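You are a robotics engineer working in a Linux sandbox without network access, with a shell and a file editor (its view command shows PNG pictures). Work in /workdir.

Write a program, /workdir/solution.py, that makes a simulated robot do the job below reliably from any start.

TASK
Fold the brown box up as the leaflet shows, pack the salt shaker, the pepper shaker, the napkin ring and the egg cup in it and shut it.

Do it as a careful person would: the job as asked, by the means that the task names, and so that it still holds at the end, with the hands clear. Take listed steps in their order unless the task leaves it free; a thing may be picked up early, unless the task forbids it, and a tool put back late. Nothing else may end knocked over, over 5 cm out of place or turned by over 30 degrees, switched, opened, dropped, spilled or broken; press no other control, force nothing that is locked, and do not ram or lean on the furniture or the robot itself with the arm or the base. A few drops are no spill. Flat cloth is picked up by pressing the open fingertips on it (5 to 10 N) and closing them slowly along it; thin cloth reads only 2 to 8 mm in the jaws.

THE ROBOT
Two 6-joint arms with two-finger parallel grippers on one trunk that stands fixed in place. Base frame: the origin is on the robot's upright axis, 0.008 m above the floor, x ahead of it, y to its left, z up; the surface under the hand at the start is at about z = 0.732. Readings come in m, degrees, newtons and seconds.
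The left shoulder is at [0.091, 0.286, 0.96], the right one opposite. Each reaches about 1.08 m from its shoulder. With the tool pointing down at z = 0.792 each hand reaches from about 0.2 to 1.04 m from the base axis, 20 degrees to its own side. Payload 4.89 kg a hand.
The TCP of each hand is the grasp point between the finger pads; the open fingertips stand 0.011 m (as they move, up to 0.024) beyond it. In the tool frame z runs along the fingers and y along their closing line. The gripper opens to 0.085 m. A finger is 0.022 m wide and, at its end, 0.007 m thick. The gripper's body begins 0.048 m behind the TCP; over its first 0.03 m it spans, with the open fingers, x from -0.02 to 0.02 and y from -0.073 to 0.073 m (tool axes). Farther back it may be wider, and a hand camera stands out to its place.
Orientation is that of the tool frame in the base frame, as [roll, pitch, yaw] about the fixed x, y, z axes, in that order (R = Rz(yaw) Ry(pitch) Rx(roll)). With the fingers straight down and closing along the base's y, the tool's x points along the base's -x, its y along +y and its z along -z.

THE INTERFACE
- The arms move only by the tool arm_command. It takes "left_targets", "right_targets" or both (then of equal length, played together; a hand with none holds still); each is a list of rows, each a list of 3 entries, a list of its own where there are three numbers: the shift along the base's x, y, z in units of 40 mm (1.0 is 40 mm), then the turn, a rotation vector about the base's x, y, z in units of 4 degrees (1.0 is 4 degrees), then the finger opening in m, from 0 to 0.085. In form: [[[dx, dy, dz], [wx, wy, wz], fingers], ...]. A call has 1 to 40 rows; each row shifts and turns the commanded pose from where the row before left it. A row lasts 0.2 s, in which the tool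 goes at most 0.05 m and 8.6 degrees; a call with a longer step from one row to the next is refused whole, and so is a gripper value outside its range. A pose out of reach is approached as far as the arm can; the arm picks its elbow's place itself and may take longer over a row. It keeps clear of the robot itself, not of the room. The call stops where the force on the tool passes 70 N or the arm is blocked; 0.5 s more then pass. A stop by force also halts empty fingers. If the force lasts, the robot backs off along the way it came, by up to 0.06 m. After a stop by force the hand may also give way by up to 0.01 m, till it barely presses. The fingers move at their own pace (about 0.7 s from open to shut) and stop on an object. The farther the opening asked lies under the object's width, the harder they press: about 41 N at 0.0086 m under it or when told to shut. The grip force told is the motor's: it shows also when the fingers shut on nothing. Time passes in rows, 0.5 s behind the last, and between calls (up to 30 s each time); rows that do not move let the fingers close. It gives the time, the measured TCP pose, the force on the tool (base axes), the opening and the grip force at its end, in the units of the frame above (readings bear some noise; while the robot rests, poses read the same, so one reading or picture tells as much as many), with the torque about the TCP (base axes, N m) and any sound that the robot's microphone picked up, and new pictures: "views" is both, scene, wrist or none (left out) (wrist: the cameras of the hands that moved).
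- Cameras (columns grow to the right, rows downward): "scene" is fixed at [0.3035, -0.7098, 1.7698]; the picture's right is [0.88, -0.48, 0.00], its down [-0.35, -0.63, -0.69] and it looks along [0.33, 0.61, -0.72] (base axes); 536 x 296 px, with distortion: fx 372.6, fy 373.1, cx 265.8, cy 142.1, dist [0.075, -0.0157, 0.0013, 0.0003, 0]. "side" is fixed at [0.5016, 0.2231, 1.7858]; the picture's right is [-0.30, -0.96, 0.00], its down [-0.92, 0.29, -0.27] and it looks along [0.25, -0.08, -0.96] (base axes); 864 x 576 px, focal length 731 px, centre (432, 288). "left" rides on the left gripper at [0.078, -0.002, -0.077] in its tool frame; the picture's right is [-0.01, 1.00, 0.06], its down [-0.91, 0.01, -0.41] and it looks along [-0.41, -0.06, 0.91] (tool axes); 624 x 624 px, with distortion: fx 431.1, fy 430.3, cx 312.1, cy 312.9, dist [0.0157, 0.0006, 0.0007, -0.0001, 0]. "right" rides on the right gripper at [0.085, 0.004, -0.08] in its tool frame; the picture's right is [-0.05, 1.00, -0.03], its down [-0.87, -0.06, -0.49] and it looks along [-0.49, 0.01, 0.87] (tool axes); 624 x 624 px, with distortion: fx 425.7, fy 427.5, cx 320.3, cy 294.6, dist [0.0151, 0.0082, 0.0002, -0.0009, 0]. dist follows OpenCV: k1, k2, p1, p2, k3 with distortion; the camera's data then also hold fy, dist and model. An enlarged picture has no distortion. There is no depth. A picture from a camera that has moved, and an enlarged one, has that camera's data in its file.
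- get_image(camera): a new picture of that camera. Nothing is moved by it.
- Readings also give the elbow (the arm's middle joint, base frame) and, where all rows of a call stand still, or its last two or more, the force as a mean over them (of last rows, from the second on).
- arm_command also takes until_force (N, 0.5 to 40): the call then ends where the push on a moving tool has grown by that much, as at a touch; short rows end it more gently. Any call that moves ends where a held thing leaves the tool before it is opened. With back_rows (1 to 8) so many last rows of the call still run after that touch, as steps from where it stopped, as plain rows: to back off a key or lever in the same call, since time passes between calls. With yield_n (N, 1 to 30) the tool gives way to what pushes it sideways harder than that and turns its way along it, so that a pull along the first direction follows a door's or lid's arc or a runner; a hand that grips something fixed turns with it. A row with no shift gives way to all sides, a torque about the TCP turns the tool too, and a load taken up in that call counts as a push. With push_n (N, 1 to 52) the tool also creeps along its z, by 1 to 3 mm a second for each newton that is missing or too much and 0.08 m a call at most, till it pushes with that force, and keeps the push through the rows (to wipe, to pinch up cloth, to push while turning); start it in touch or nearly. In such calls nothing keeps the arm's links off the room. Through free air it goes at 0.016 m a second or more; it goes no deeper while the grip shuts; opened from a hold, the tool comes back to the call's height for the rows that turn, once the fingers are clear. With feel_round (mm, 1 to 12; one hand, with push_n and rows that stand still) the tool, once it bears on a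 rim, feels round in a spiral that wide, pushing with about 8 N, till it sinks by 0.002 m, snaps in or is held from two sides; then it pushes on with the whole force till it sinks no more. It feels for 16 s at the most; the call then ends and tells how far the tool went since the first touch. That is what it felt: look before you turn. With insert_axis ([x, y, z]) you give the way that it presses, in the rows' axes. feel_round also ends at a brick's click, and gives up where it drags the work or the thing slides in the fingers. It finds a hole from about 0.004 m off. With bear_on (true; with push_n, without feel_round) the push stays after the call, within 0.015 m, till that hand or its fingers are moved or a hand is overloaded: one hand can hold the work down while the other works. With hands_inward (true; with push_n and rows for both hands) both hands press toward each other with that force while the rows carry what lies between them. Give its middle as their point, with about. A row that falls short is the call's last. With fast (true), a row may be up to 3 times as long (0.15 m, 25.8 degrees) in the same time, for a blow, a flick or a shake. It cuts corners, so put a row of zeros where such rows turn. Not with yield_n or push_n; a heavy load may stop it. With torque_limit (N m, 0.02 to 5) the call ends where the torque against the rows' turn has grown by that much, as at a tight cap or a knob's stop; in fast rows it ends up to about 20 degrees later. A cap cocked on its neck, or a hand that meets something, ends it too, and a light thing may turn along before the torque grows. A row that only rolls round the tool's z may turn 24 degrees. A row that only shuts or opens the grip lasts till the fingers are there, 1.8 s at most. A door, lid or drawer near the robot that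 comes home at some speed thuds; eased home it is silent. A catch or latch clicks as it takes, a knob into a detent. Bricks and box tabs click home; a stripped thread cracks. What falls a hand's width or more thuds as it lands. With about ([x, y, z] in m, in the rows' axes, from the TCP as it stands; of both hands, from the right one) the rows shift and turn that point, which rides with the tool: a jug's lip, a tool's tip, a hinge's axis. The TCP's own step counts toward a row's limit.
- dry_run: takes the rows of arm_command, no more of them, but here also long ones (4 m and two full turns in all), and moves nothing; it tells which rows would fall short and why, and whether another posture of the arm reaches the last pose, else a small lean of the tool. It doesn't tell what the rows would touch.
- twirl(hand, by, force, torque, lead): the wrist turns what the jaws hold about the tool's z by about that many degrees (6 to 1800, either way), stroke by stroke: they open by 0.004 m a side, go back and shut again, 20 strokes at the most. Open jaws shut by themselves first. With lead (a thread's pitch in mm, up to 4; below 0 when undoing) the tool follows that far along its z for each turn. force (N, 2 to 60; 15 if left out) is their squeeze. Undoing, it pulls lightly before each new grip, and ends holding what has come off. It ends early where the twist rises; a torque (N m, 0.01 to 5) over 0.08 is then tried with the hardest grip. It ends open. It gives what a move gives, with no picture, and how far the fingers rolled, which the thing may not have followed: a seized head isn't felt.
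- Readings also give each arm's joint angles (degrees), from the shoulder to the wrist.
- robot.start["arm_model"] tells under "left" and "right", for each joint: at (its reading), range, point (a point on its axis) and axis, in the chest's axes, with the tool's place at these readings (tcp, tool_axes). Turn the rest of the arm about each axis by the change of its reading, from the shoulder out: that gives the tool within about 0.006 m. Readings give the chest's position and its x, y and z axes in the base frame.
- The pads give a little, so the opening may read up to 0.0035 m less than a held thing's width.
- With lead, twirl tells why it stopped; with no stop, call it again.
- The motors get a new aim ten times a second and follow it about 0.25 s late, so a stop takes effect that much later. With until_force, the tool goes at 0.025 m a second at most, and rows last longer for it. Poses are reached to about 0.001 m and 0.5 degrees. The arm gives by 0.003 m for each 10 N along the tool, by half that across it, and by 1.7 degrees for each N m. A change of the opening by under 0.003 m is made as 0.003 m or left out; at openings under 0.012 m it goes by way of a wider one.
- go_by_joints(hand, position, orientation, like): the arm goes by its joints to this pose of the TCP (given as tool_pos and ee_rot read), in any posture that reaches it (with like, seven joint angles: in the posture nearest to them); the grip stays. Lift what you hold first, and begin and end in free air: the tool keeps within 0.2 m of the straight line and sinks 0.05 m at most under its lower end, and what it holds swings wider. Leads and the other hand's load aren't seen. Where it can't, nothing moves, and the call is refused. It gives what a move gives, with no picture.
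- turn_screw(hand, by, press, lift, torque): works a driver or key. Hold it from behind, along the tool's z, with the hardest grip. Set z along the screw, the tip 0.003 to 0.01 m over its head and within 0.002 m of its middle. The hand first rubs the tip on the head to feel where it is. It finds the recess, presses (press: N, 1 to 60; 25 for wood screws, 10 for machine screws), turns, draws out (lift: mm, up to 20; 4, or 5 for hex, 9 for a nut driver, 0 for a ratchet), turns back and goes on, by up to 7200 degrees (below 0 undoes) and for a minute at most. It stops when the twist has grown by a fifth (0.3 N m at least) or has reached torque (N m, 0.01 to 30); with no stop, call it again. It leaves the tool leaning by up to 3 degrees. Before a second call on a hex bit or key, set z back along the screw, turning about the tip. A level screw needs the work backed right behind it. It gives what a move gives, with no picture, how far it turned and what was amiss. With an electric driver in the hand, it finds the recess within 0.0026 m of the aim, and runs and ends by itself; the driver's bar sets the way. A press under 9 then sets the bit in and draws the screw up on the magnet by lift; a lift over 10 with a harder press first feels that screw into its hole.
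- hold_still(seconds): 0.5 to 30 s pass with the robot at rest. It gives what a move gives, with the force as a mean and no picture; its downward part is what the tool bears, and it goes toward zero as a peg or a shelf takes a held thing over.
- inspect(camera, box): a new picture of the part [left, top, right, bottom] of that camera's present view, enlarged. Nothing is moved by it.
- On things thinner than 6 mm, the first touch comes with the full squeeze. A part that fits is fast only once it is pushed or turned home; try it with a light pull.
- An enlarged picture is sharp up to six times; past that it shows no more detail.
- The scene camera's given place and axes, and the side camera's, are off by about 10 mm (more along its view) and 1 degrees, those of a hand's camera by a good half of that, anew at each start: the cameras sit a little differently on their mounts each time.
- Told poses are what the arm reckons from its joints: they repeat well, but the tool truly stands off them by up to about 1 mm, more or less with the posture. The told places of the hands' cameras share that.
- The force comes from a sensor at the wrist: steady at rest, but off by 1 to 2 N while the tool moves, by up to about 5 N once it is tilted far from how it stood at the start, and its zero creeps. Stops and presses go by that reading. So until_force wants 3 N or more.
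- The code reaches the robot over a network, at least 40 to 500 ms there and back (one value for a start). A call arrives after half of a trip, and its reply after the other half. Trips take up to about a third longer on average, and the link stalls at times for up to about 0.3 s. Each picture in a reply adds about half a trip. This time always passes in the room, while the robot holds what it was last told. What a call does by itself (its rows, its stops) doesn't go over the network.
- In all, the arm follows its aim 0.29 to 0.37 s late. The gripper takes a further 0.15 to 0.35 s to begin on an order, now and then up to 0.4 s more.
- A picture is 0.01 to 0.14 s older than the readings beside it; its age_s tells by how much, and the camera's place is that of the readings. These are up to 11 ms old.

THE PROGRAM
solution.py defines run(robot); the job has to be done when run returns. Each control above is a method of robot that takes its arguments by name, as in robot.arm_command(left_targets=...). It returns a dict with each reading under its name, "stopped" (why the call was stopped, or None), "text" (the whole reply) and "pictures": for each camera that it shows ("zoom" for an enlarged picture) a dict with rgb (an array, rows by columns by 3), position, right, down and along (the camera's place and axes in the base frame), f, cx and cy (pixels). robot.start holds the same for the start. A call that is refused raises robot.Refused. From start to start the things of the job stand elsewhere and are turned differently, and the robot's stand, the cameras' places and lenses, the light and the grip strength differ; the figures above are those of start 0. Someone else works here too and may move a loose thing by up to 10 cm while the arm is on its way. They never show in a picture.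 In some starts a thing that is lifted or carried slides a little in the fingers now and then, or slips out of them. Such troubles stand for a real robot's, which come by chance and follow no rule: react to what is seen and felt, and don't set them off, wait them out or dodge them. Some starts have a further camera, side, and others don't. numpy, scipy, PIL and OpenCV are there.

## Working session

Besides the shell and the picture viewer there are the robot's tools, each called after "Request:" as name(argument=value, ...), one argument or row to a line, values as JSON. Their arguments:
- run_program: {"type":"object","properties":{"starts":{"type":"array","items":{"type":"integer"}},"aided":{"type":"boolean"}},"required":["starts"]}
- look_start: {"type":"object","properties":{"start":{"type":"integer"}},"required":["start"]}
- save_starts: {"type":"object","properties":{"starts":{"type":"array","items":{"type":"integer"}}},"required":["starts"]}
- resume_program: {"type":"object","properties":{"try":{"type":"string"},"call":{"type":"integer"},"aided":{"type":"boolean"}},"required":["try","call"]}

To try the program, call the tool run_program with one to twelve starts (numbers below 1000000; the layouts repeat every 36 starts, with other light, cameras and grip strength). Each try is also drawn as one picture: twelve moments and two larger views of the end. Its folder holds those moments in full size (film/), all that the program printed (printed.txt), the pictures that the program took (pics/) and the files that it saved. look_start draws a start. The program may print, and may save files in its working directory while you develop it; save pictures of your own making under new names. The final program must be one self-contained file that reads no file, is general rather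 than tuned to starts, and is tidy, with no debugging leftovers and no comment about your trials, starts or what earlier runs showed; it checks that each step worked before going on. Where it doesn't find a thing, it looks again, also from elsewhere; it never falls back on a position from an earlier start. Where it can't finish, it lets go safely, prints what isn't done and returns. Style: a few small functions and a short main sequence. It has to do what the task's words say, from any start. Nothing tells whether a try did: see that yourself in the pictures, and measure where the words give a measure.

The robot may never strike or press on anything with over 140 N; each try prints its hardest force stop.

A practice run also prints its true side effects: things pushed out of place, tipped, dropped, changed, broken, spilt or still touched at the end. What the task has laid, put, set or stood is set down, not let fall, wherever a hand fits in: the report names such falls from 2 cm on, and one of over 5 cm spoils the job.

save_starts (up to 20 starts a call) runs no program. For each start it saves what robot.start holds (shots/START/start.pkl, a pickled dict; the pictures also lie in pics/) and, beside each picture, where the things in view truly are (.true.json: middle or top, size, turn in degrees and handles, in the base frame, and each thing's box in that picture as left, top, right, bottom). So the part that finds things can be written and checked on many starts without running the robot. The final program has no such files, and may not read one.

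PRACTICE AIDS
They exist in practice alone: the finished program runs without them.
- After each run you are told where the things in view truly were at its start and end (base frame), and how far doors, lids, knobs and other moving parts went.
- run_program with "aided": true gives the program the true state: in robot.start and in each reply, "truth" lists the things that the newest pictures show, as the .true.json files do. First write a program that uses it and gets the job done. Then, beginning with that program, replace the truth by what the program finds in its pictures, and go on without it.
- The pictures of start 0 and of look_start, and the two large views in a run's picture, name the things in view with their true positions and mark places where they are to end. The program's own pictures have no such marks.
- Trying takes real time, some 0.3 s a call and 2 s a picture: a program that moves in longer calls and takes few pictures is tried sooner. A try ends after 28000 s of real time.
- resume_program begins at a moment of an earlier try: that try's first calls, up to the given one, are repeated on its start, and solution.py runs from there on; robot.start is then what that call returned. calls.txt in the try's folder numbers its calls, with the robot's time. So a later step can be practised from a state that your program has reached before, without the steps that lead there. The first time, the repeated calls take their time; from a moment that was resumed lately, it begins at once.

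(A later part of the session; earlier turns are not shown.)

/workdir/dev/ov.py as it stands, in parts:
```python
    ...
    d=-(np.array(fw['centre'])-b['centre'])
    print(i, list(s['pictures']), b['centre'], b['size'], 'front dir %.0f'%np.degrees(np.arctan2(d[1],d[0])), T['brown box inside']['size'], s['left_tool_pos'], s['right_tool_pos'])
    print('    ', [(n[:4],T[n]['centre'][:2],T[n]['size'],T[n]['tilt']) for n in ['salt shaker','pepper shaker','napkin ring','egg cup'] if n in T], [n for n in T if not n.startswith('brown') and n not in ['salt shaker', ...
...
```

```bash
cd /workdir; cat > dev/rect.py <<'E'
import pickle,cv2,numpy as np
z=pickle.load(open('runs/004_start28/zooms.pkl','rb'))
s=pickle.load(open('shots/28/start.pkl','rb'))['pictures']['side']
def proj(c,P):
    d=P-c['position']; w=d@c['along']
    return (c['f']*(d@c['right'])/w+c['cx']).astype('f'),(c['f']*(d@c['down'])/w+c['cy']).astype('f')
# leaflet corners in side px
q=np.array([[1062-648,482-432],[1259-648,625-432],[1149-648,724-432],[1001-648,597-432]],'f')*4/3
W,H=1600,1200
M=cv2.getPerspectiveTransform(np.array([[0,0],[W,0],[W,H],[0,H]],'f'),q)
g=np.dstack(np.meshgrid(np.arange(W),np.arange(H))).astype('f')
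uv=cv2.perspectiveTransform(g,M)
P=s['position']+s['along']+((uv[...,0]-s['cx'])/s['f'])[...,None]*s['right']+((uv[...,1]-s['cy'])/s['f'])[...,None]*s['down']
out=np.zeros((H,W,3),np.uint8)
for c in [s]+[z['L%d'%i] for i in range(12)]:
    u,v=proj(c,P); m=(u>0)&(v>0)&(u<863)&(v<575)
    out[m]=cv2.remap(c['rgb'],u,v,cv2.INTER_LINEAR)[m]
cv2.imwrite('dev/a.png',out[...,::-1])
for t in z['truth']: print(t)
E
python3 dev/rect.py
```

```text
{'name': 'brown box', 'centre': [0.624, 0.052, 0.743], 'size': [0.183, 0.173, 0.003], 'yaw': 169.0, 'tilt': 0, 'foot_top_z': [0.742, 0.745]}
{'name': 'salt shaker', 'centre': [0.595, 0.341, 0.761], 'size': [0.042, 0.04, 0.04], 'yaw': -135.0, 'tilt': 0, 'foot_top_z': [0.742, 0.781]}
{'name': 'brown box inside', 'top': [0.624, 0.05, 0.745], 'size': [0.156, 0.136], 'yaw': 169.0}
{'name': 'pepper shaker', 'centre': [0.714, 0.292, 0.761], 'size': [0.042, 0.04, 0.04], 'yaw': 70.0, 'tilt': 0, 'foot_top_z': [0.742, 0.781]}
{'name': 'napkin ring', 'centre': [0.799, 0.351, 0.755], 'size': [0.045, 0.043, 0.026], 'yaw': -37.0, 'tilt': 0, 'foot_top_z': [0.742, 0.768]}
{'name': 'egg cup', 'centre': [0.884, 0.268, 0.761], 'size': [0.048, 0.046, 0.038], 'yaw': 129.0, 'tilt': 0, 'foot_top_z': [0.742, 0.78]}
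{'name': 'folded grey jeans', 'centre': [0.652, -0.494, 0.78], 'size': [0.168, 0.213, 0.026], 'yaw': -92.0, 'tilt': 0, 'foot_top_z': [0.766, 0.795]}
{'name': 'folded grey jeans', 'centre': [0.658, -0.488, 0.754], 'size': [0.168, 0.213, 0.026], 'yaw': -95.0, 'tilt': 0, 'foot_top_z': [0.74, 0.769]}
{'name': 'brown box lid flap', 'centre': [0.564, -0.267, 0.743], 'handles': [[0.562, -0.282, 0.743]], 'moves': 'turns', 'axis': [-0.98, 0.18, 0.0], 'pivot': [0.569, -0.245, 0.743], 'now': 0.0, 'shut_open': [90.0, 0.0]}
{'name': 'brown box right front ear', 'centre': [0.529, 0.184, 0.743], 'handles': [[0.537, 0.206, 0.743]], 'moves': 'turns', 'axis': [0.98, -0.18, 0.0], 'pivot': [0.523, 0.156, 0.743], 'now': -0.0, 'shut_open': [90.0, 0.0]}
{'name': 'brown box lid', 'centre': [0.584, -0.166, 0.743], 'moves': 'turns', 'axis': [-0.98, 0.18, 0.0], 'pivot': [0.599, -0.085, 0.743], 'now': 0.0, 'shut_open': [90.0, 0.0]}
{'name': 'brown box inner wall', 'centre': [0.656, 0.222, 0.743], 'handles': [[0.659, 0.239, 0.743]], 'moves': 'turns', 'axis': [0.98, -0.18, 0.0], 'pivot': [0.651, 0.196, 0.743], 'now': -0.0, 'shut_open': [90.0, 0.0]}
{'name': 'brown box left lid wing', 'centre': [0.689, -0.189, 0.743], 'handles': [[0.702, -0.204, 0.743]], 'moves': 'turns', 'axis': [-0.18, -0.98, 0.0], 'pivot': [0.669, -0.182, 0.743], 'now': 0.0, 'shut_open': [90.0, 0.0]}
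{'name': 'brown box wall top', 'centre': [0.651, 0.193, 0.743], 'moves': 'turns', 'axis': [0.98, -0.18, 0.0], 'pivot': [0.65, 0.189, 0.743], 'now': -0.0, 'shut_open': [90.0, 0.0]}
{'name': 'brown box right lid wing', 'centre': [0.477, -0.149, 0.743], 'handles': [[0.459, -0.158, 0.743]], 'moves': 'turns', 'axis': [0.18, 0.98, 0.0], 'pivot': [0.498, -0.15, 0.743], 'now': 0.0, 'shut_open': [90.0, 0.0]}
{'name': 'brown box front wall', 'centre': [0.645, 0.163, 0.743], 'moves': 'turns', 'axis': [0.98, -0.18, 0.0], 'pivot': [0.64, 0.137, 0.743], 'now': -0.0, 'shut_open': [90.0, 0.0]}
```

View /workdir/dev/a.png

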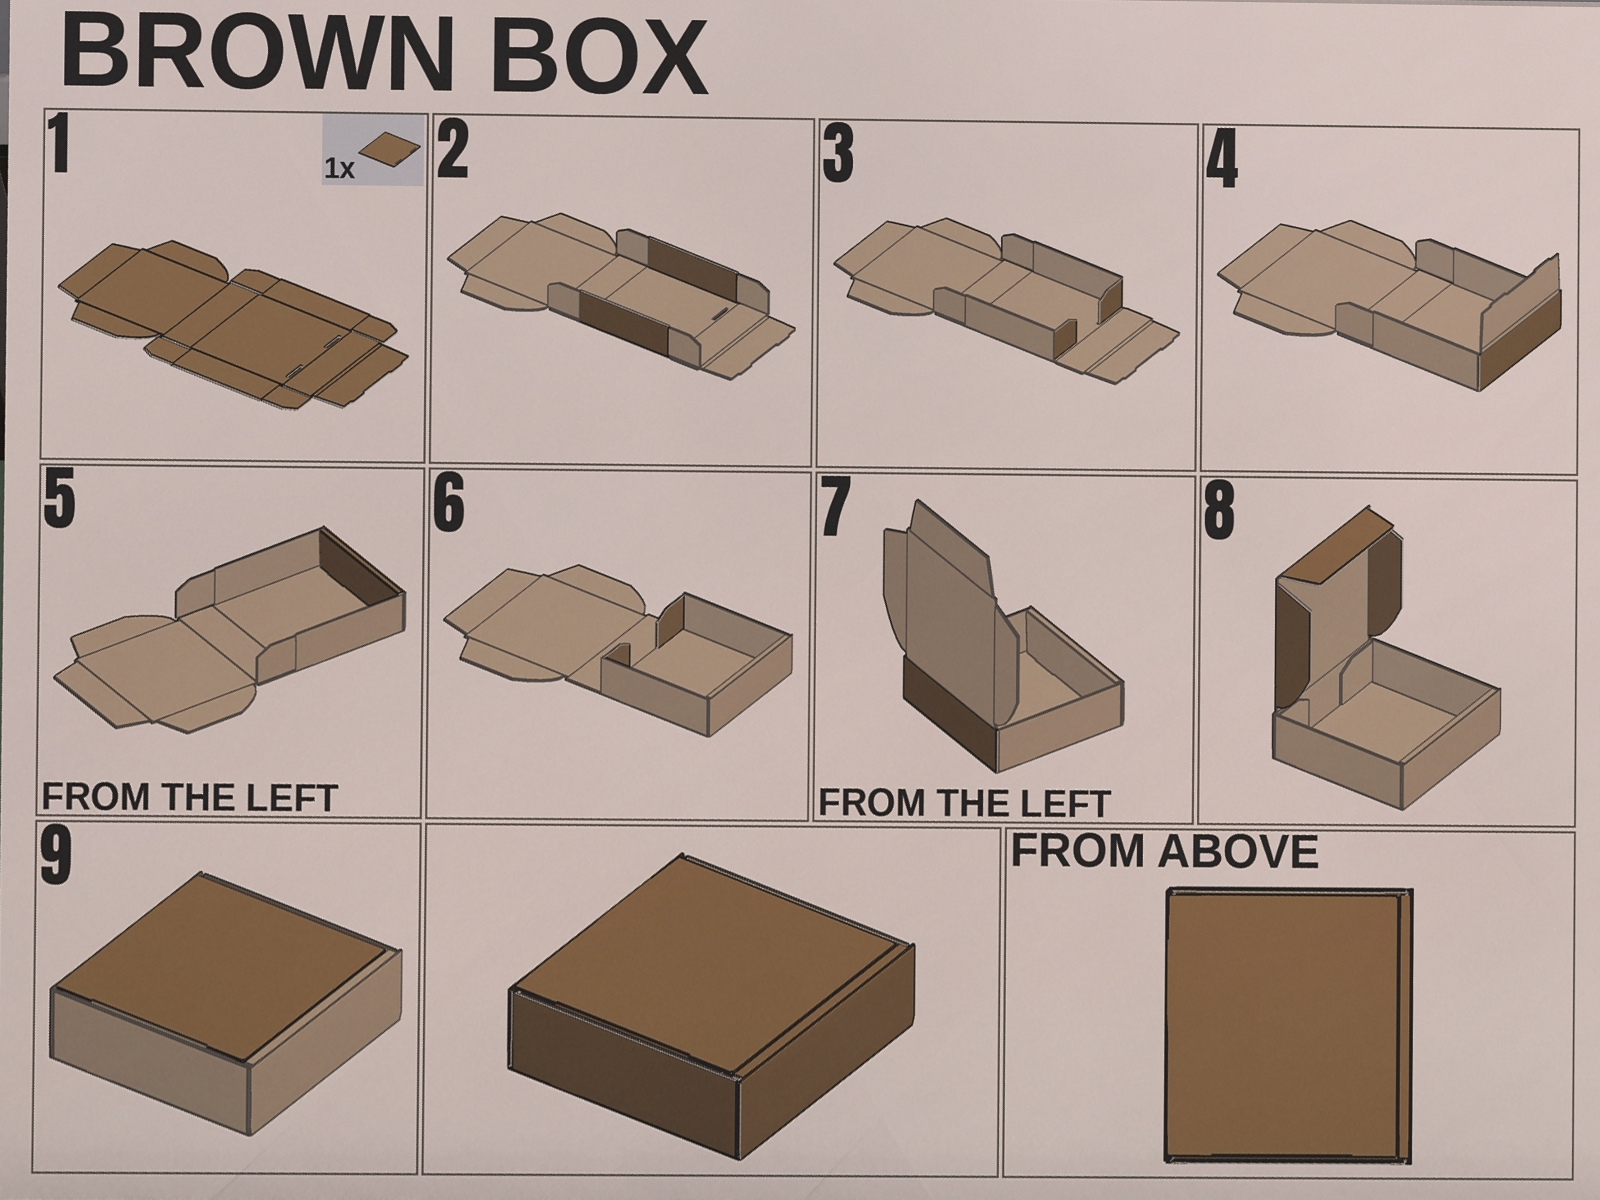

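```bash
cd /workdir; cat > dev/geo.py <<'E'
import pickle, json, glob, numpy as np, cv2
from scipy.optimize import least_squares
obs=[];poses=[]
for i in range(36):
    T={}
    for f in glob.glob(f'shots/{i}/pics/*.true.json'):
        for t in json.load(open(f))['things']: T[t['name']]=t
    b=T['brown box']; poses.append([*b['centre'][:2],np.radians(b['yaw']-90)])
    for n,t in T.items():
        if n.startswith('brown box'):
            for k in('centre','pivot'):
                if k in t: obs.append((i,n[10:]+' '+k,np.array(t[k][:2])))
            if 'handles' in t: obs.append((i,n[10:]+' handle',np.array(t['handles'][0][:2])))
poses=np.array(poses)
def R(a): return np.array([[np.cos(a),-np.sin(a)],[np.sin(a),np.cos(a)]])
names=sorted({o[1] for o in obs})
for it in range(10):
    L={n:np.array([R(-poses[i,2])@(p-poses[i,:2]) for i,m,p in obs if m==n]) for n in names}
    M={n:L[n].mean(0) for n in names}
    a=np.arctan2(-M['lid flap pivot'][1],-M['lid flap pivot'][0])
    M={n:R(-a)@M[n] for n in M}
    for i in range(36):
        o=[(M[m],p) for j,m,p in obs if j==i]
        poses[i]=least_squares(lambda x:np.concatenate([R(x[2])@m+x[:2]-p for m,p in o]),poses[i]).x
for n in names: print(n,len(L[n]),np.round(M[n]*1000,1),np.round(L[n].std(0)*1000,1))
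np.save('dev/poses.npy',poses)
def proj(c,P):
    d=P-c['position']; w=d@c['along']
    return (c['f']*(d@c['right'])/w+c['cx']).astype('f'),(c['f']*(d@c['down'])/w+c['cy']).astype('f')
z=pickle.load(open('runs/003_start5/zooms.pkl','rb'))
S=3.2
X,Y=np.meshgrid(np.arange(-380*S,230*S)/S/1000,-np.arange(-180*S,180*S)/S/1000)
P=np.dstack([np.dstack([X,Y])@R(poses[5,2]).T+poses[5,:2],X*0+0.747])
out=np.zeros(X.shape+(3,),np.uint8)
for c in [z['blank'],z['b1'],z['b2']]:
    u,v=proj(c,P); m=(u>0)&(v>0)&(u<863)&(v<575)
    out[m]=cv2.remap(c['rgb'],u,v,cv2.INTER_CUBIC)[m]
out=np.clip(out*1.6,0,255).astype(np.uint8)
for n in names:
    cv2.circle(out,(int((M[n][0]*1000+380)*S),int((180-M[n][1]*1000)*S)),3,(255,0,0) if 'pivot' in n else (0,0,255),-1)
cv2.imwrite('dev/a.png',out[...,::-1])
E
python3 dev/geo.py; python3 -c "import mujoco; print(mujoco.__version__)"
```

```text
 centre 36 [-0.  0.] [0.3 0.3]
back wall centre 36 [-1.133e+02  1.000e-01] [0.3 0.3]
back wall pivot 36 [-86.6   0.1] [0.2 0.3]
front wall centre 19 [1.133e+02 1.000e-01] [0.2 0.3]
front wall pivot 19 [86.6  0.1] [0.3 0.3]
inner wall centre 5 [1.725e+02 1.000e-01] [0.3 0.2]
inner wall handle 5 [190.7   0.2] [0.2 0.3]
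inner wall pivot 5 [146.4   0. ] [0.3 0.1]
left back ear centre 32 [-112.4 -118. ] [0.3 0.3]
left back ear handle 32 [-135.2 -107.4] [0.3 0.3]
left back ear pivot 32 [ -83.1 -118.7] [0.3 0.2]
left front ear centre 9 [ 112.6 -117.8] [0.2 0.2]
left front ear handle 9 [ 135.3 -107.5] [0.3 0.2]
left front ear pivot 9 [  83.3 -118.7] [0.2 0.3]
left lid wing centre 30 [-224.8 -107.5] [0.2 0.2]
left lid wing handle 30 [-237.2 -123.9] [0.2 0.3]
left lid wing pivot 30 [-221.3  -87. ] [0.3 0.3]
left side centre 29 [   0.  -118.1] [0.3 0.3]
left side pivot 29 [ -0.  -91.4] [0.3 0.2]
lid centre 36 [-221.4   -0. ] [0.2 0.3]
lid flap centre 27 [-324.7    0. ] [0.2 0.3]
lid flap handle 27 [-339.7   -0. ] [0.3 0.3]
lid flap pivot 27 [-302.6   -0. ] [0.3 0.2]
lid pivot 36 [-1.396e+02  1.000e-01] [0.3 0.3]
right back ear centre 35 [-112.5  118.1] [0.3 0.3]
right back ear handle 35 [-135.2  113.8] [0.2 0.3]
right back ear pivot 35 [-83.2 118.9] [0.3 0.2]
right front ear centre 21 [112.5 118.1] [0.3 0.2]
right front ear handle 21 [135.1 113.9] [0.3 0.2]
right front ear pivot 21 [ 83.2 118.9] [0.3 0.3]
right lid wing centre 31 [-224.8  107.6] [0.3 0.3]
right lid wing handle 31 [-237.  124.] [0.3 0.2]
right lid wing pivot 31 [-221.4   87. ] [0.2 0.3]
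right side centre 34 [ -0.  118.2] [0.2 0.3]
right side pivot 34 [-0.1 91.6] [0.3 0.3]
wall top centre 10 [143.1  -0. ] [0.2 0.3]
wall top pivot 10 [1.397e+02 1.000e-01] [0.4 0.2]
3.10.0
```

View /workdir/dev/a.png

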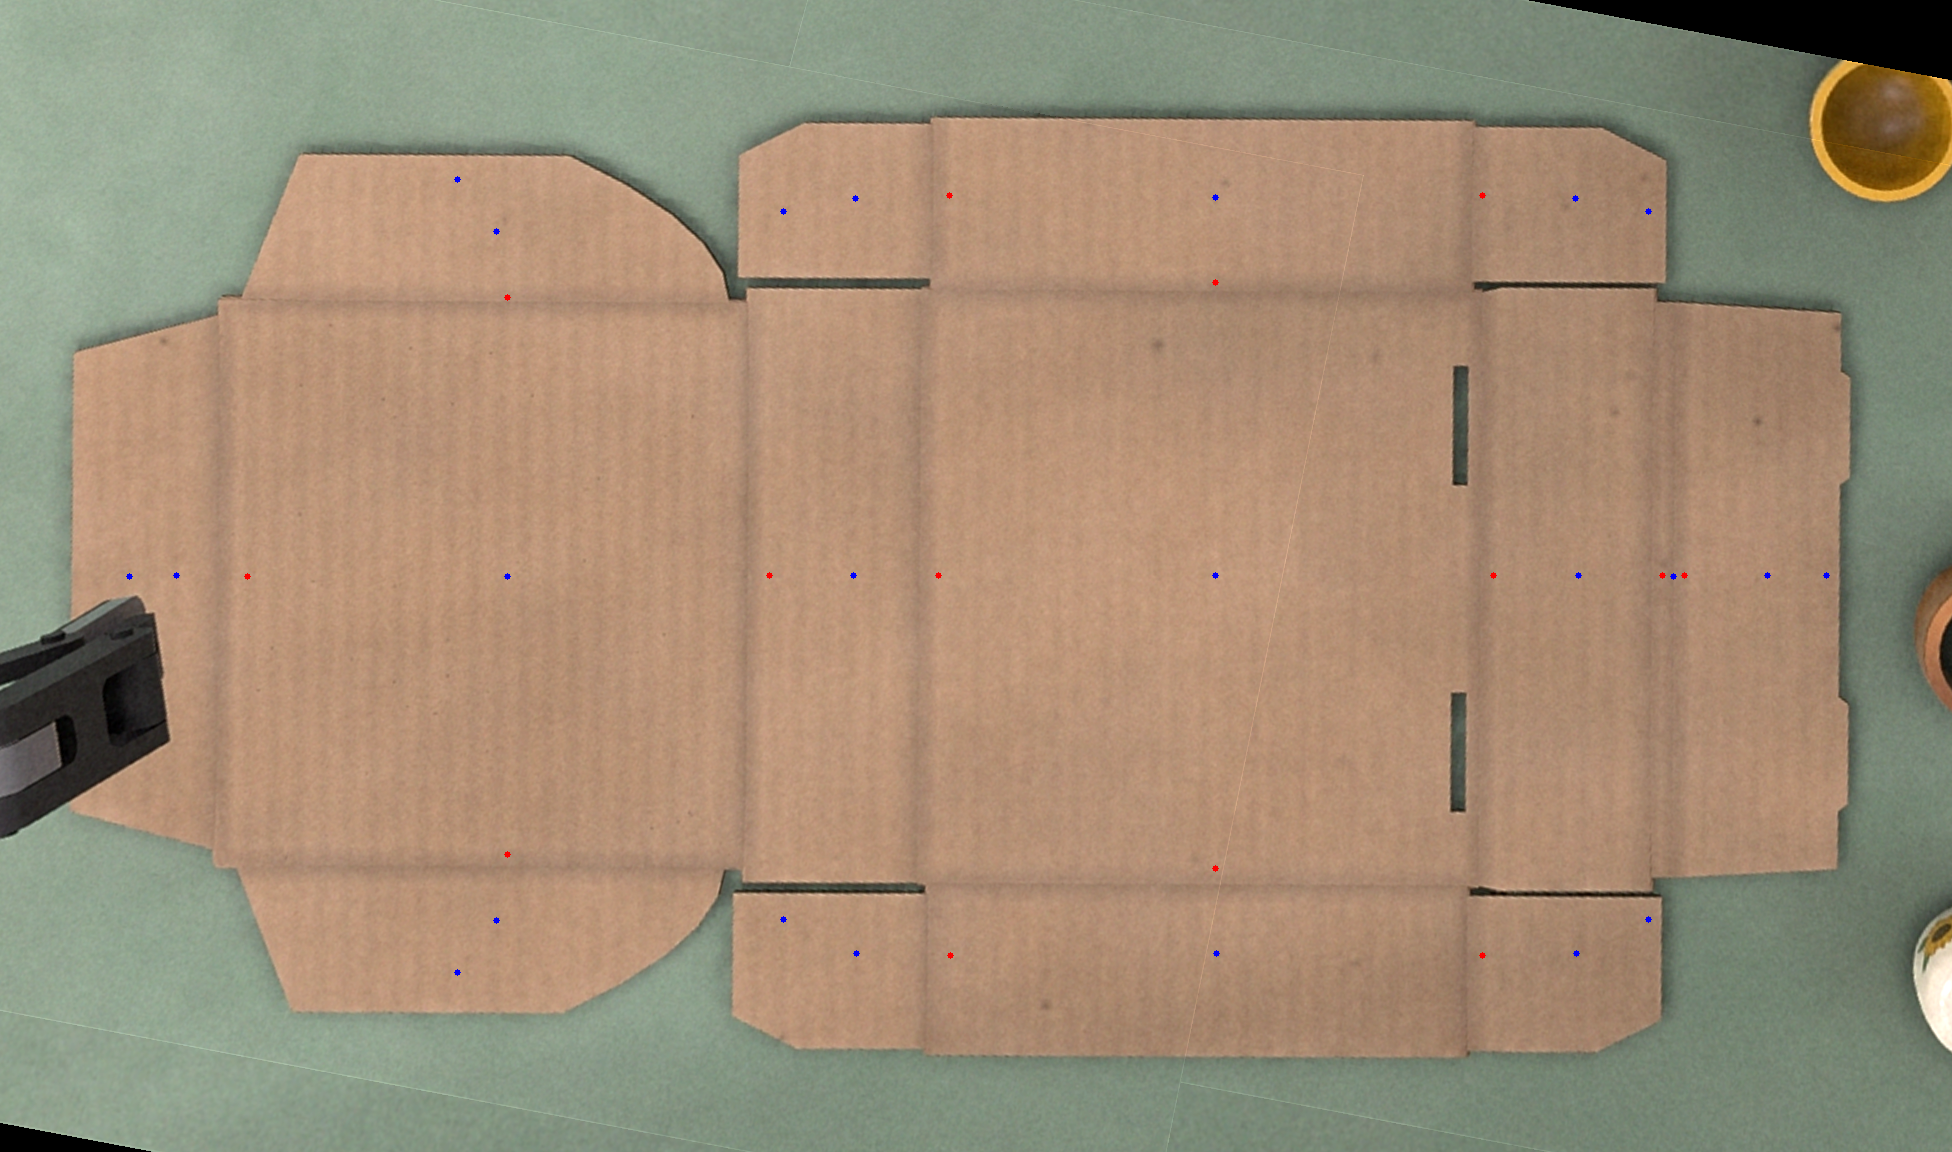

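```bash
cd /workdir
cat > dev/xl.py <<'E'
import numpy as np, cv2, pickle
from scipy.spatial.transform import Rotation as Rot
np.set_printoptions(precision=1,suppress=True,linewidth=200)
def rot(axis,deg):
    a={'x':(1,0,0),'y':(0,1,0),'z':(0,0,1)}[axis] if isinstance(axis,str) else axis
    return Rot.from_rotvec(np.radians(deg)*np.array(a,float)/np.linalg.norm(a)).as_matrix()
DOWN=np.diag([1.,-1,-1])
def ori(cam,lean=0,toward=0):
    """camera side heading, lean of the hand toward heading"""
    t=np.radians(toward)
    return rot((-np.sin(t),np.cos(t),0),lean)@rot('z',cam)@DOWN
def ext(w): return 11+np.sqrt(57.5**2-(w/2-5.7)**2)-44
class X:
    def __init__(s,robot):
        s.r=robot; s.last=robot.start; s.T={}; s.upd(robot.start); s.n=0
        s.w={h:s.last[h+'_width']*1000 for h in('left','right')}
        s.w={h:0 if w<1.5 else min(w,85) for h,w in s.w.items()}
        s.O=np.zeros(3); s.B=np.eye(3); s.shots=[]
    def upd(s,r):
        s.last=r
        s.fresh={t['name']:t for t in r.get('truth') or []}
        s.T.update(s.fresh)
    def frame(s,x,y,z,a): s.O=np.array([x,y,z])*1000; s.B=rot('z',a)
    def tcp(s,h):
        return s.B.T@(np.array(s.last[h+'_tool_pos'])*1000-s.O), s.B.T@Rot.from_euler('xyz',s.last[h+'_ee_rot'],degrees=True).as_matrix()
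    def tip(s,h):
        p,R=s.tcp(h); return p+R[:,2]*ext(s.w[h])
    def force(s,h): return s.B.T@np.array(s.last[h+'_force'])
    def go(s,left=None,right=None,step=40,turn=8,**kw):
        P={h:v for h,v in(('left',left),('right',right)) if v}
        cur={h:(s.tip(h),s.tcp(h)[1],s.w[h]) for h in P}
        rows={h:[] for h in P}
        for k in range(max(map(len,P.values()))):
            nx={}
            for h in P:
                t=P[h][min(k,len(P[h])-1)]
                nx[h]=tuple(cur[h][i] if i>=len(t) or t[i] is None else (np.array(t[i],float) if i<2 else t[i]) for i in range(3))
            n=1
            for h in P:
                a=np.degrees(Rot.from_matrix(nx[h][1]@cur[h][1].T).magnitude())
                n=max(n,int(np.ceil(np.linalg.norm(nx[h][0]-cur[h][0])/step-1e-6)),int(np.ceil(a/turn-1e-6)),int(np.ceil(abs(nx[h][2]-cur[h][2])/25)))
            for h in P:
                rv=Rot.from_matrix(nx[h][1]@cur[h][1].T).as_rotvec()
                def at(f):
                    R=Rot.from_rotvec(rv*f).as_matrix()@cur[h][1]; w=cur[h][2]+(nx[h][2]-cur[h][2])*f
                    return cur[h][0]+(nx[h][0]-cur[h][0])*f-R[:,2]*ext(w)
                for i in range(n):
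                    rows[h].append([(s.B@(at((i+1)/n)-at(i/n))/40).tolist(),(s.B@np.degrees(rv)/n/4).tolist(),nx[h][2]/1000])
                cur[h]=nx[h]
        N=len(next(iter(rows.values())))
        for i in range(0,N,40):
            r=s.r.arm_command(**{h+'_targets':rows[h][i:i+40] for h in P},**kw); s.upd(r)
            if r['stopped']: break
        for h in P: s.w[h]=cur[h][2]
        extra=[l for l in r['text'].split('\n') if not l.startswith(('time_s','left_','right_','chest'))]
        if extra: print('   >',' | '.join(extra)[:260])
        return r
    def angles(s,names=None):
        return ' '.join('%s=%.0f'%(''.join(w[0] for w in n.split()[2:]),t['now']) for n,t in sorted(s.fresh.items()) if 'now' in t and abs(t['now'])>0.5)
    def rep(s,tag,*hs):
        b=s.T['brown box']
        print(tag,*['%s %s F%s'%(h[0],s.tip(h),s.force(h)) for h in hs],s.angles(),'box',s.B.T@(np.array(b['centre'])*1000-s.O),b['yaw'],b['tilt'])
    def snap(s,tag='',cam='side',at=(0,0,30),size=420):
        c=s.cams[cam]; d=(s.O+s.B@np.array(at,float))/1000-c['position']; z=d@c['along']
        u,v=c['f']*(d@c['right'])/z+c['cx'],c['f']*(d@c['down'])/z+c['cy']; H,W=c['rgb'].shape[:2]
        a=size/2000*c['f']/z; b=a*H/W
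        r=s.r.inspect(camera=cam,box=[int(max(0,u-a)),int(max(0,v-b)),int(min(W,u+a)),int(min(H,v+b))])
        s.keep(r['pictures']['zoom']['rgb'],tag)
        s.fresh={t['name']:t for t in r.get('truth') or []}; s.T.update(s.fresh)
    def wrist(s,h,tag=''):
        r=s.r.get_image(camera=h); s.keep(r['pictures'][h]['rgb'],tag)
        s.fresh={t['name']:t for t in r.get('truth') or []}; s.T.update(s.fresh)
    def keep(s,im,tag):
        k=min(480/im.shape[1],340/im.shape[0]); im=cv2.resize(im,None,fx=k,fy=k,interpolation=cv2.INTER_AREA)
        t=np.zeros((340,480,3),np.uint8); t[:im.shape[0],:im.shape[1]]=np.clip(im*1.25,0,255)
        cv2.putText(t,tag,(5,20),0,.6,(255,255,0),2); s.shots.append(t)
        L=s.shots+[t*0]*(-len(s.shots)%3)
        cv2.imwrite('sheet.png',np.vstack([np.hstack(L[i:i+3]) for i in range(0,len(L),3)])[...,::-1])
def setup(robot,n):
    x=X(robot); p=np.load('/workdir/dev/poses.npy')[n]
    x.cams=pickle.load(open(f'/workdir/shots/{n}/start.pkl','rb'))['pictures']
    import json
    T=json.load(open(f'/workdir/shots/{n}/pics/000_side.true.json'))['things']
    x.frame(p[0],p[1],T[0]['foot_top_z'][0],np.degrees(p[2]))
    return x
E
cat > solution.py <<'E'
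import sys; sys.path.insert(0,'/workdir/dev')
from xl import *
def run(robot):
    x=setup(robot,4)
    RL=ori(180,30,90); RR=ori(180,8,-90)
    x.go(left=[((0,50,60),RL,0),((0,50,14),)],right=[((0,-165,60),RR,0),((0,-165,8),)])
    x.rep('above','left','right')
    x.go(right=[((0,-165,-5),)],step=1,until_force=3); x.rep('table','right')
    x.go(right=[(x.tip('right'),)]*3); x.rep('still','right')
    x.go(right=[(x.tip('right')+(0,0,1),)]); x.rep('up1','right')
    x.go(left=[((0,50,0),)],step=1,until_force=5); x.rep('base','left')
    x.go(left=[(x.tip('left')+(0,0,-2),)]); x.rep('press2','left')
    x.upd(robot.hold_still(seconds=2)); x.rep('hold','left')
    x.go(left=[(None,)]*3); x.rep('still','left')
    x.go(left=[(None,)]*5,push_n=20,bear_on=True); x.rep('bear','left')
    z=x.tip('right')[2]
    x.go(right=[((0,-145,z),)],step=1,until_force=4); x.rep('edge','left','right')
    x.snap('edge'); x.wrist('right')
    p=x.tip('right')
    for a in (10,20,30,45,60):
        t=np.radians(a)
        x.go(right=[(p+(0,53.3*(1-np.cos(t)),53.3*np.sin(t)),)],step=5); x.rep('arc%d'%a,'left','right')
    x.snap('arc'); x.wrist('right'); x.wrist('left'); x.snap('','scene')
    print(x.last['text'])
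E
```

```text
(no output)
```

Request:
run_program(
  starts=[4],
  aided=true,
)

```text
start 4: the program ran to its end; ended at 35 s after 21 calls; force stops 0; side effects: order box is still touched; picture: runs/005_start4/film.png
truly, at the start (base frame, m): brown box middle [0.668, 0.071, 0.74], turned 90.0 degrees; salt shaker middle [0.599, 0.45, 0.759], turned 166.0 degrees; brown box inside top [0.666, 0.071, 0.741], turned 90.0 degrees; pepper shaker middle [0.599, 0.343, 0.759], turned -15.0 degrees; napkin ring middle [0.729, 0.277, 0.752], turned -40.0 degrees; egg cup middle [0.785, 0.341, 0.758], turned 59.0 degrees; brown box left back ear middle [0.555, -0.047, 0.74], turned to 0.0 degrees (shut 90.0, open 0.0); brown box back wall middle [0.554, 0.071, 0.74], turned to -0.0 degrees (shut 90.0, open 0.0); brown box left side middle [0.667, -0.047, 0.74], turned to 0.0 degrees (shut 90.0, open 0.0); brown box left lid wing middle [0.443, -0.036, 0.74], turned to 0.0 degrees (shut 90.0, open 0.0); brown box lid middle [0.446, 0.072, 0.74], turned to 0.0 degrees (shut 90.0, open 0.0); brown box right back ear middle [0.556, 0.189, 0.74], turned to 0.0 degrees (shut 90.0, open 0.0); brown box left front ear middle [0.78, -0.047, 0.74], turned to -0.0 degrees (shut 90.0, open 0.0); brown box right lid wing middle [0.443, 0.179, 0.74], turned to 0.0 degrees (shut 90.0, open 0.0); brown box lid flap middle [0.343, 0.072, 0.74], turned to 0.0 degrees (shut 90.0, open 0.0); brown box right side middle [0.668, 0.189, 0.74], turned to 0.0 degrees (shut 90.0, open 0.0)
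truly, at the end (base frame, m): brown box middle [0.669, 0.069, 0.74], turned 90.0 degrees; salt shaker middle [0.599, 0.45, 0.759], turned 166.0 degrees; brown box inside top [0.667, 0.069, 0.741], turned 90.0 degrees; pepper shaker middle [0.599, 0.343, 0.759], turned -15.0 degrees; napkin ring middle [0.729, 0.277, 0.752], turned -40.0 degrees; egg cup middle [0.785, 0.341, 0.758], turned 59.0 degrees; brown box right side middle [0.669, 0.187, 0.74], turned to 0.0 degrees (shut 90.0, open 0.0); brown box left side middle [0.669, -0.049, 0.74], turned to 0.0 degrees (shut 90.0, open 0.0); brown box right back ear middle [0.557, 0.188, 0.74], turned to 0.0 degrees (shut 90.0, open 0.0); brown box right front ear middle [0.782, 0.187, 0.74], turned to 0.0 degrees (shut 90.0, open 0.0); brown box back wall middle [0.556, 0.07, 0.74], turned to 0.0 degrees (shut 90.0, open 0.0); brown box front wall middle [0.782, 0.069, 0.74], turned to 0.0 degrees (shut 90.0, open 0.0); brown box left back ear middle [0.556, -0.048, 0.74], turned to 0.0 degrees (shut 90.0, open 0.0); brown box left front ear middle [0.781, -0.049, 0.74], turned to 0.0 degrees (shut 90.0, open 0.0); brown box wall top middle [0.812, 0.069, 0.74], turned to -0.0 degrees (shut 90.0, open 0.0); brown box inner wall middle [0.842, 0.069, 0.74], turned to -0.0 degrees (shut 90.0, open 0.0)
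truly, parts that move: brown box left back ear turns from 90 (shut) to 0 (open) degrees: 0 at the start, 0 to 0 on the way, 0 at the end; brown box back wall turns from 90 (shut) to 0 (open) degrees: -0 at the start, -0 to -0 on the way, 0 at the end; brown box left side turns from 90 (shut) to 0 (open) degrees: 0 at the start, 0 to 0 on the way, 0 at the end; brown box left lid wing turns from 90 (shut) to 0 (open) degrees: 0 at the start, 0 to 0 on the way, 0 at the end; brown box lid turns from 90 (shut) to 0 (open) degrees: 0 at the start, 0 to 0 on the way, 0 at the end; brown box right back ear turns from 90 (shut) to 0 (open) degrees: 0 at the start, 0 to 0 on the way, 0 at the end; brown box left front ear turns from 90 (shut) to 0 (open) degrees: -0 at the start, -0 to -0 on the way, 0 at the end; brown box right lid wing turns from 90 (shut) to 0 (open) degrees: 0 at the start, 0 to 0 on the way, 0 at the end
t the tool's z of: [170.0, -170.0]
press2 l [-0.3 49.8  5.1] F[-2.7  1.8  4.3]  box [0.3 0.  2. ] 90.0 0
hold l [-0.3 49.8  5.1] F[-2.7  1.5  4.8]  box [0.3 0.  2. ] 90.0 0
   > left joints allow a turn about the tool's z of: [170.0, -170.0]
still l [-0.3 49.8  5.1] F[-2.3  1.8  4.5]  box [0.3 0.  2. ] 90.0 0
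   > left joints allow a turn about the tool's z of: [170.0, -170.0]
bear l [ 0.5 48.5  4.2] F[-6.3  7.9 18.1]  box [ 1.3 -1.   2. ] 90.0 0
   > right joints allow a turn about the tool's z of: [160.0, -190.0] | stopped in row 21 (right hand): the force on the tool changed by as much as was asked; the commanded pose now lies on the row's line, as far along as the tool got
edge l [ 0.7 48.2  4.2] F[-5.6  7.2 18.1] r [  -0.2 -145.1    2.9] F[0.8 0.5 1.5]  box [ 1.3 -2.   2. ] 90.0 0
   > right joints allow a turn about the tool's z of: [160.0, -190.0]
arc10 l [ 0.8 48.1  4.2] F[-5.3  6.7 18.2] r [  -0.5 -144.7   10.9] F[ 0.  -0.2 -0.8]  box [ 1.3 -2.   2. ] 90.0 0
   > right joints allow a turn about the tool's z of: [150.0, -190.0]
arc20 l [ 0.8 48.   4.2] F[-5.2  6.7 17.9] r [   0.1 -142.    21.7] F[-0.   0.2 -0.7]  box [ 1.3 -2.   2. ] 90.0 0
   > right joints allow a turn about the tool's z of: [150.0, -190.0]
arc30 l [ 0.8 48.   4.2] F[-5.1  6.5 18.2] r [  -0.4 -137.8   29.3] F[ 0.1  0.1 -0.1]  box [ 1.3 -2.   2. ] 90.0 0
   > right joints allow a turn about the tool's z of: [150.0, -190.0]
arc45 l [ 0.8 48.   4.2] F[-5.1  6.4 17.7] r [  -0.1 -129.8   40.3] F[ 0.2  0.4 -0.6]  box [ 1.3 -2.   2. ] 90.0 0
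   > right joints allow a turn about the tool's z of: [150.0, -190.0]
arc60 l [ 0.9 47.9  4.2] F[-5.   6.2 18.1] r [   0.3 -118.5   49.5] F[ 0.1  0.  -0.4]  box [ 1.3 -2.   2. ] 90.0 0
time_s: 33.4
left_tool_pos: [0.6688, 0.1311, 0.7631]
left_ee_rot: [-149.8, 0.2, 179.7]
left_force: [-5.0, 6.2, 18.1]
left_still pressing with: 20
left_moment: [-0.33, -0.12, 0.14]
left_width: 0.0
left_gripper_force: 28.3
left_joint angles: [3.1, 41.1, 0.0, 101.5, 144.4, 59.8, 3.2]
left_elbow: [0.339, 0.3981, 1.28]
right_tool_pos: [0.6676, -0.0509, 0.8115]
right_ee_rot: [171.9, -0.1, 179.8]
right_force: [0.1, 0.0, -0.4]
right_moment: [0.01, 0.02, 0.02]
right_width: 0.0
right_gripper_force: 26.2
right_joint angles: [17.7, 39.7, 0.0, 88.1, 130.2, 82.3, 18.1]
right_elbow: [0.3172, -0.3311, 1.287]
right joints allow a turn about the tool's z of: [150.0, -190.0]
chest position: [-0.0006, 0.0001, 0.9602]
chest axes: [[1.0, 0.0, 0.0005], [0.0, 1.0, 0.0], [-0.0005, 0.0, 1.0]]
```

```bash
cd /workdir; head -12 runs/005_start4/printed.txt; cp runs/005_start4/sheet.png dev/a.png
```

```text
   > left joints allow a turn about the tool's z of: [170.0, -170.0] | right joints allow a turn about the tool's z of: [160.0, -190.0]
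above l [-0.6 49.6 13.8] F[-1.9  2.  -1.1] r [  -0.7 -164.9    7.5] F[ 0.2  0.6 -0.4]  box [0.3 0.  2. ] 90.0 0
   > right joints allow a turn about the tool's z of: [160.0, -190.0] | stopped in row 10 (right hand): the force on the tool changed by as much as was asked; the commanded pose now lies on the row's line, as far along as the tool got
table r [   0.3 -165.3    0.6] F[-0.   0.3  0.6]  box [0.3 0.  2. ] 90.0 0
   > right joints allow a turn about the tool's z of: [160.0, -190.0]
still r [   0.3 -165.3    0.6] F[-0.1  0.3  0.3]  box [0.3 0.  2. ] 90.0 0
   > right joints allow a turn about the tool's z of: [160.0, -190.0]
up1 r [   0.4 -165.3    1.5] F[-0.   0.3 -0.1]  box [0.3 0.  2. ] 90.0 0
   > left joints allow a turn about the tool's z of: [170.0, -170.0] | stopped in row 14 (left hand): the force on the tool changed by as much as was asked; the commanded pose now lies on the row's line, as far along as the tool got
base l [-0.3 49.8  5.4] F[-1.7  1.5  1.1]  box [0.3 0.  2. ] 90.0 0
   > left joints allow a turn about the tool's z of: [170.0, -170.0]
press2 l [-0.3 49.8  5.1] F[-2.7  1.8  4.3]  box [0.3 0.  2. ] 90.0 0
```

View /workdir/dev/a.png

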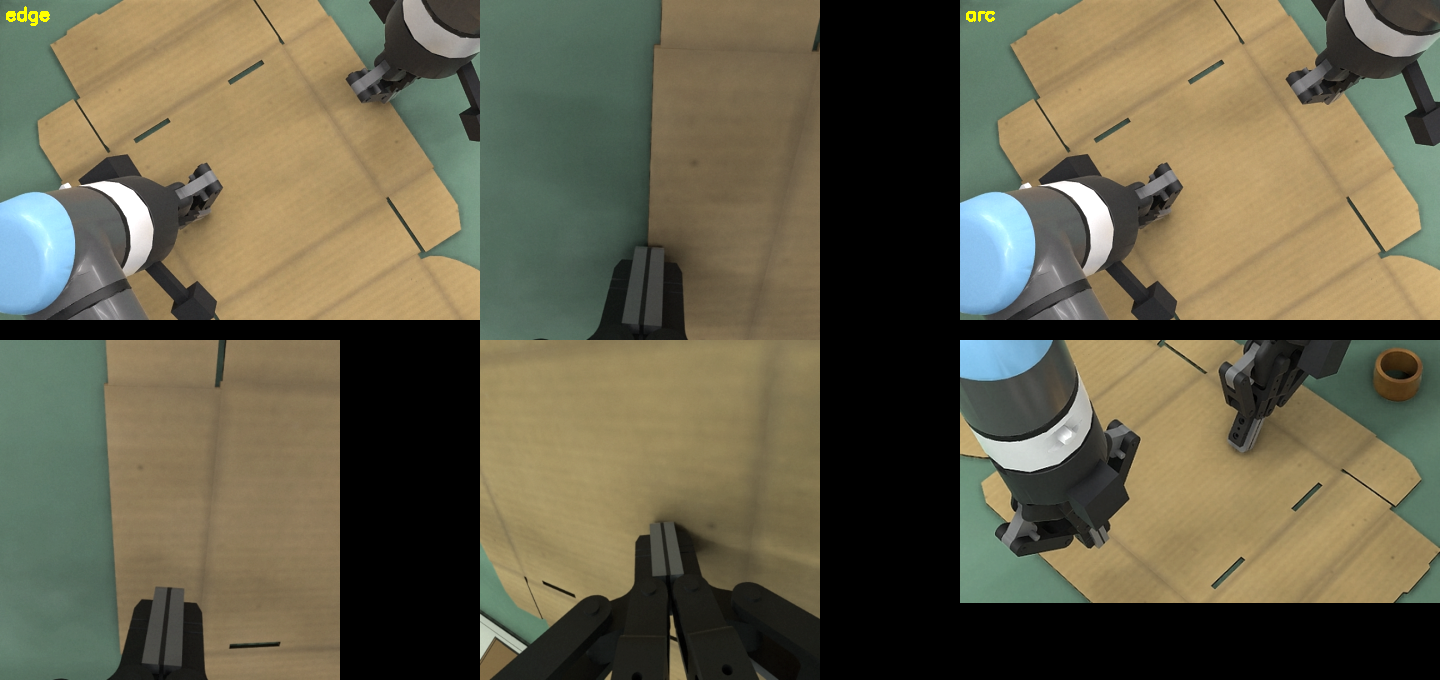

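View /workdir/runs/005_start4/film.png

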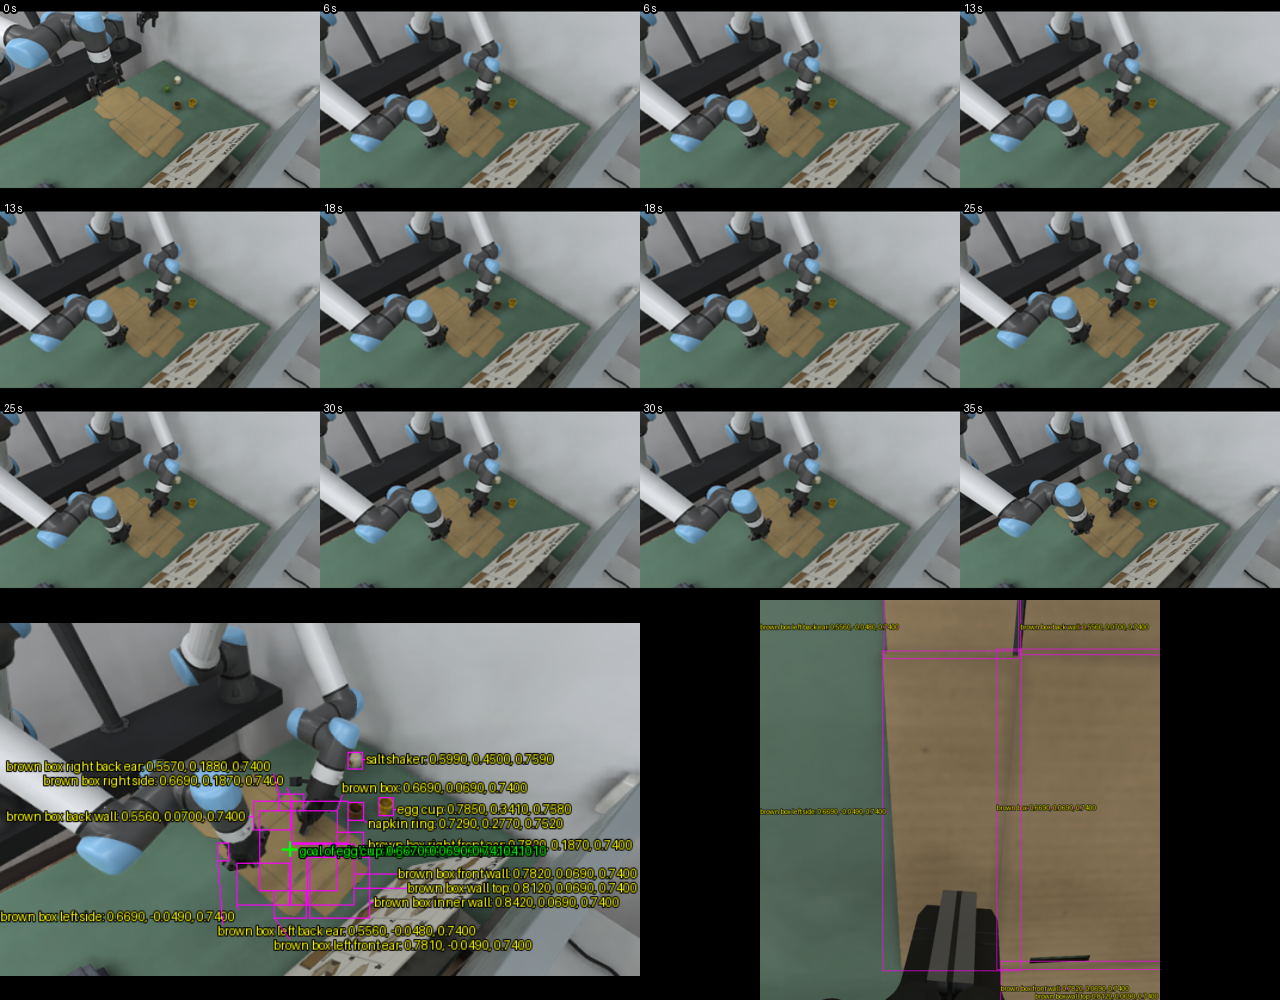

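```bash
cd /workdir; python3 - <<'E'
s=open('dev/xl.py').read()
s=s.replace("cur={h:(s.tip(h),s.tcp(h)[1],s.w[h]) for h in P}","cur={h:s.cmd(h) for h in P}")
s=s.replace("s.shots=[]\n","s.shots=[]; s.c={}\n    def cmd(s,h): return s.c.get(h) or (s.tip(h),s.tcp(h)[1],s.w[h])\n    def by(s,h,d,**kw): return s.go(**{h:[(s.cmd(h)[0]+d,)]},**kw)\n")
s=s.replace("        for h in P: s.w[h]=cur[h][2]\n","        for h in P: s.w[h]=cur[h][2]; s.c[h]=None if r['stopped'] or 'push_n' in kw or 'yield_n' in kw else cur[h]\n")
s=s.replace("'right_','chest'))]","'right_','chest','left joints','right joints')) and 'changed by as much' not in l]")
open('dev/xl.py','w').write(s)
E
cat > solution.py <<'E'
import sys; sys.path.insert(0,'/workdir/dev')
from xl import *
def run(robot):
    x=setup(robot,4)
    RL=ori(180,35,90); RR=ori(180,0,-90)
    x.go(left=[((0,60,60),RL,0),((0,60,14),)],right=[((0,-165,60),RR,0),((0,-165,6),)])
    x.go(right=[((0,-165,-5),)],step=1,until_force=3); x.rep('table','right')
    x.by('right',(0,0,0.4)); x.rep('up1','right')
    x.go(left=[((0,60,0),)],step=1,until_force=5); x.rep('base','left')
    x.by('left',(0,0,-8)); x.rep('press','left')
    x.by('right',(0,20,0),step=1,until_force=3); x.rep('edge','left','right')
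    x.by('right',(0,1,0)); x.rep('edge','left','right')
    x.wrist('right')
    p=x.cmd('right')[0]
    for a in (5,10,20,30,45,60):
        t=np.radians(a)
        x.go(right=[(p+(0,53.3*(1-np.cos(t)),53.3*np.sin(min(t,.7))),)],step=5); x.rep('arc%d'%a,'right')
    x.wrist('right')
    for y in (-101,-85,-70):
        x.go(right=[((0,y,35),)],step=10); x.rep('in%d'%y,'right');x.wrist('right')
        x.go(right=[((0,-150,35),)],step=10); x.rep('out','right')
        x.upd(robot.hold_still(seconds=5)); x.rep('wait')
    x.upd(robot.hold_still(seconds=20)); x.rep('wait')
    x.snap('arc')
E
```

```text
(no output)
```

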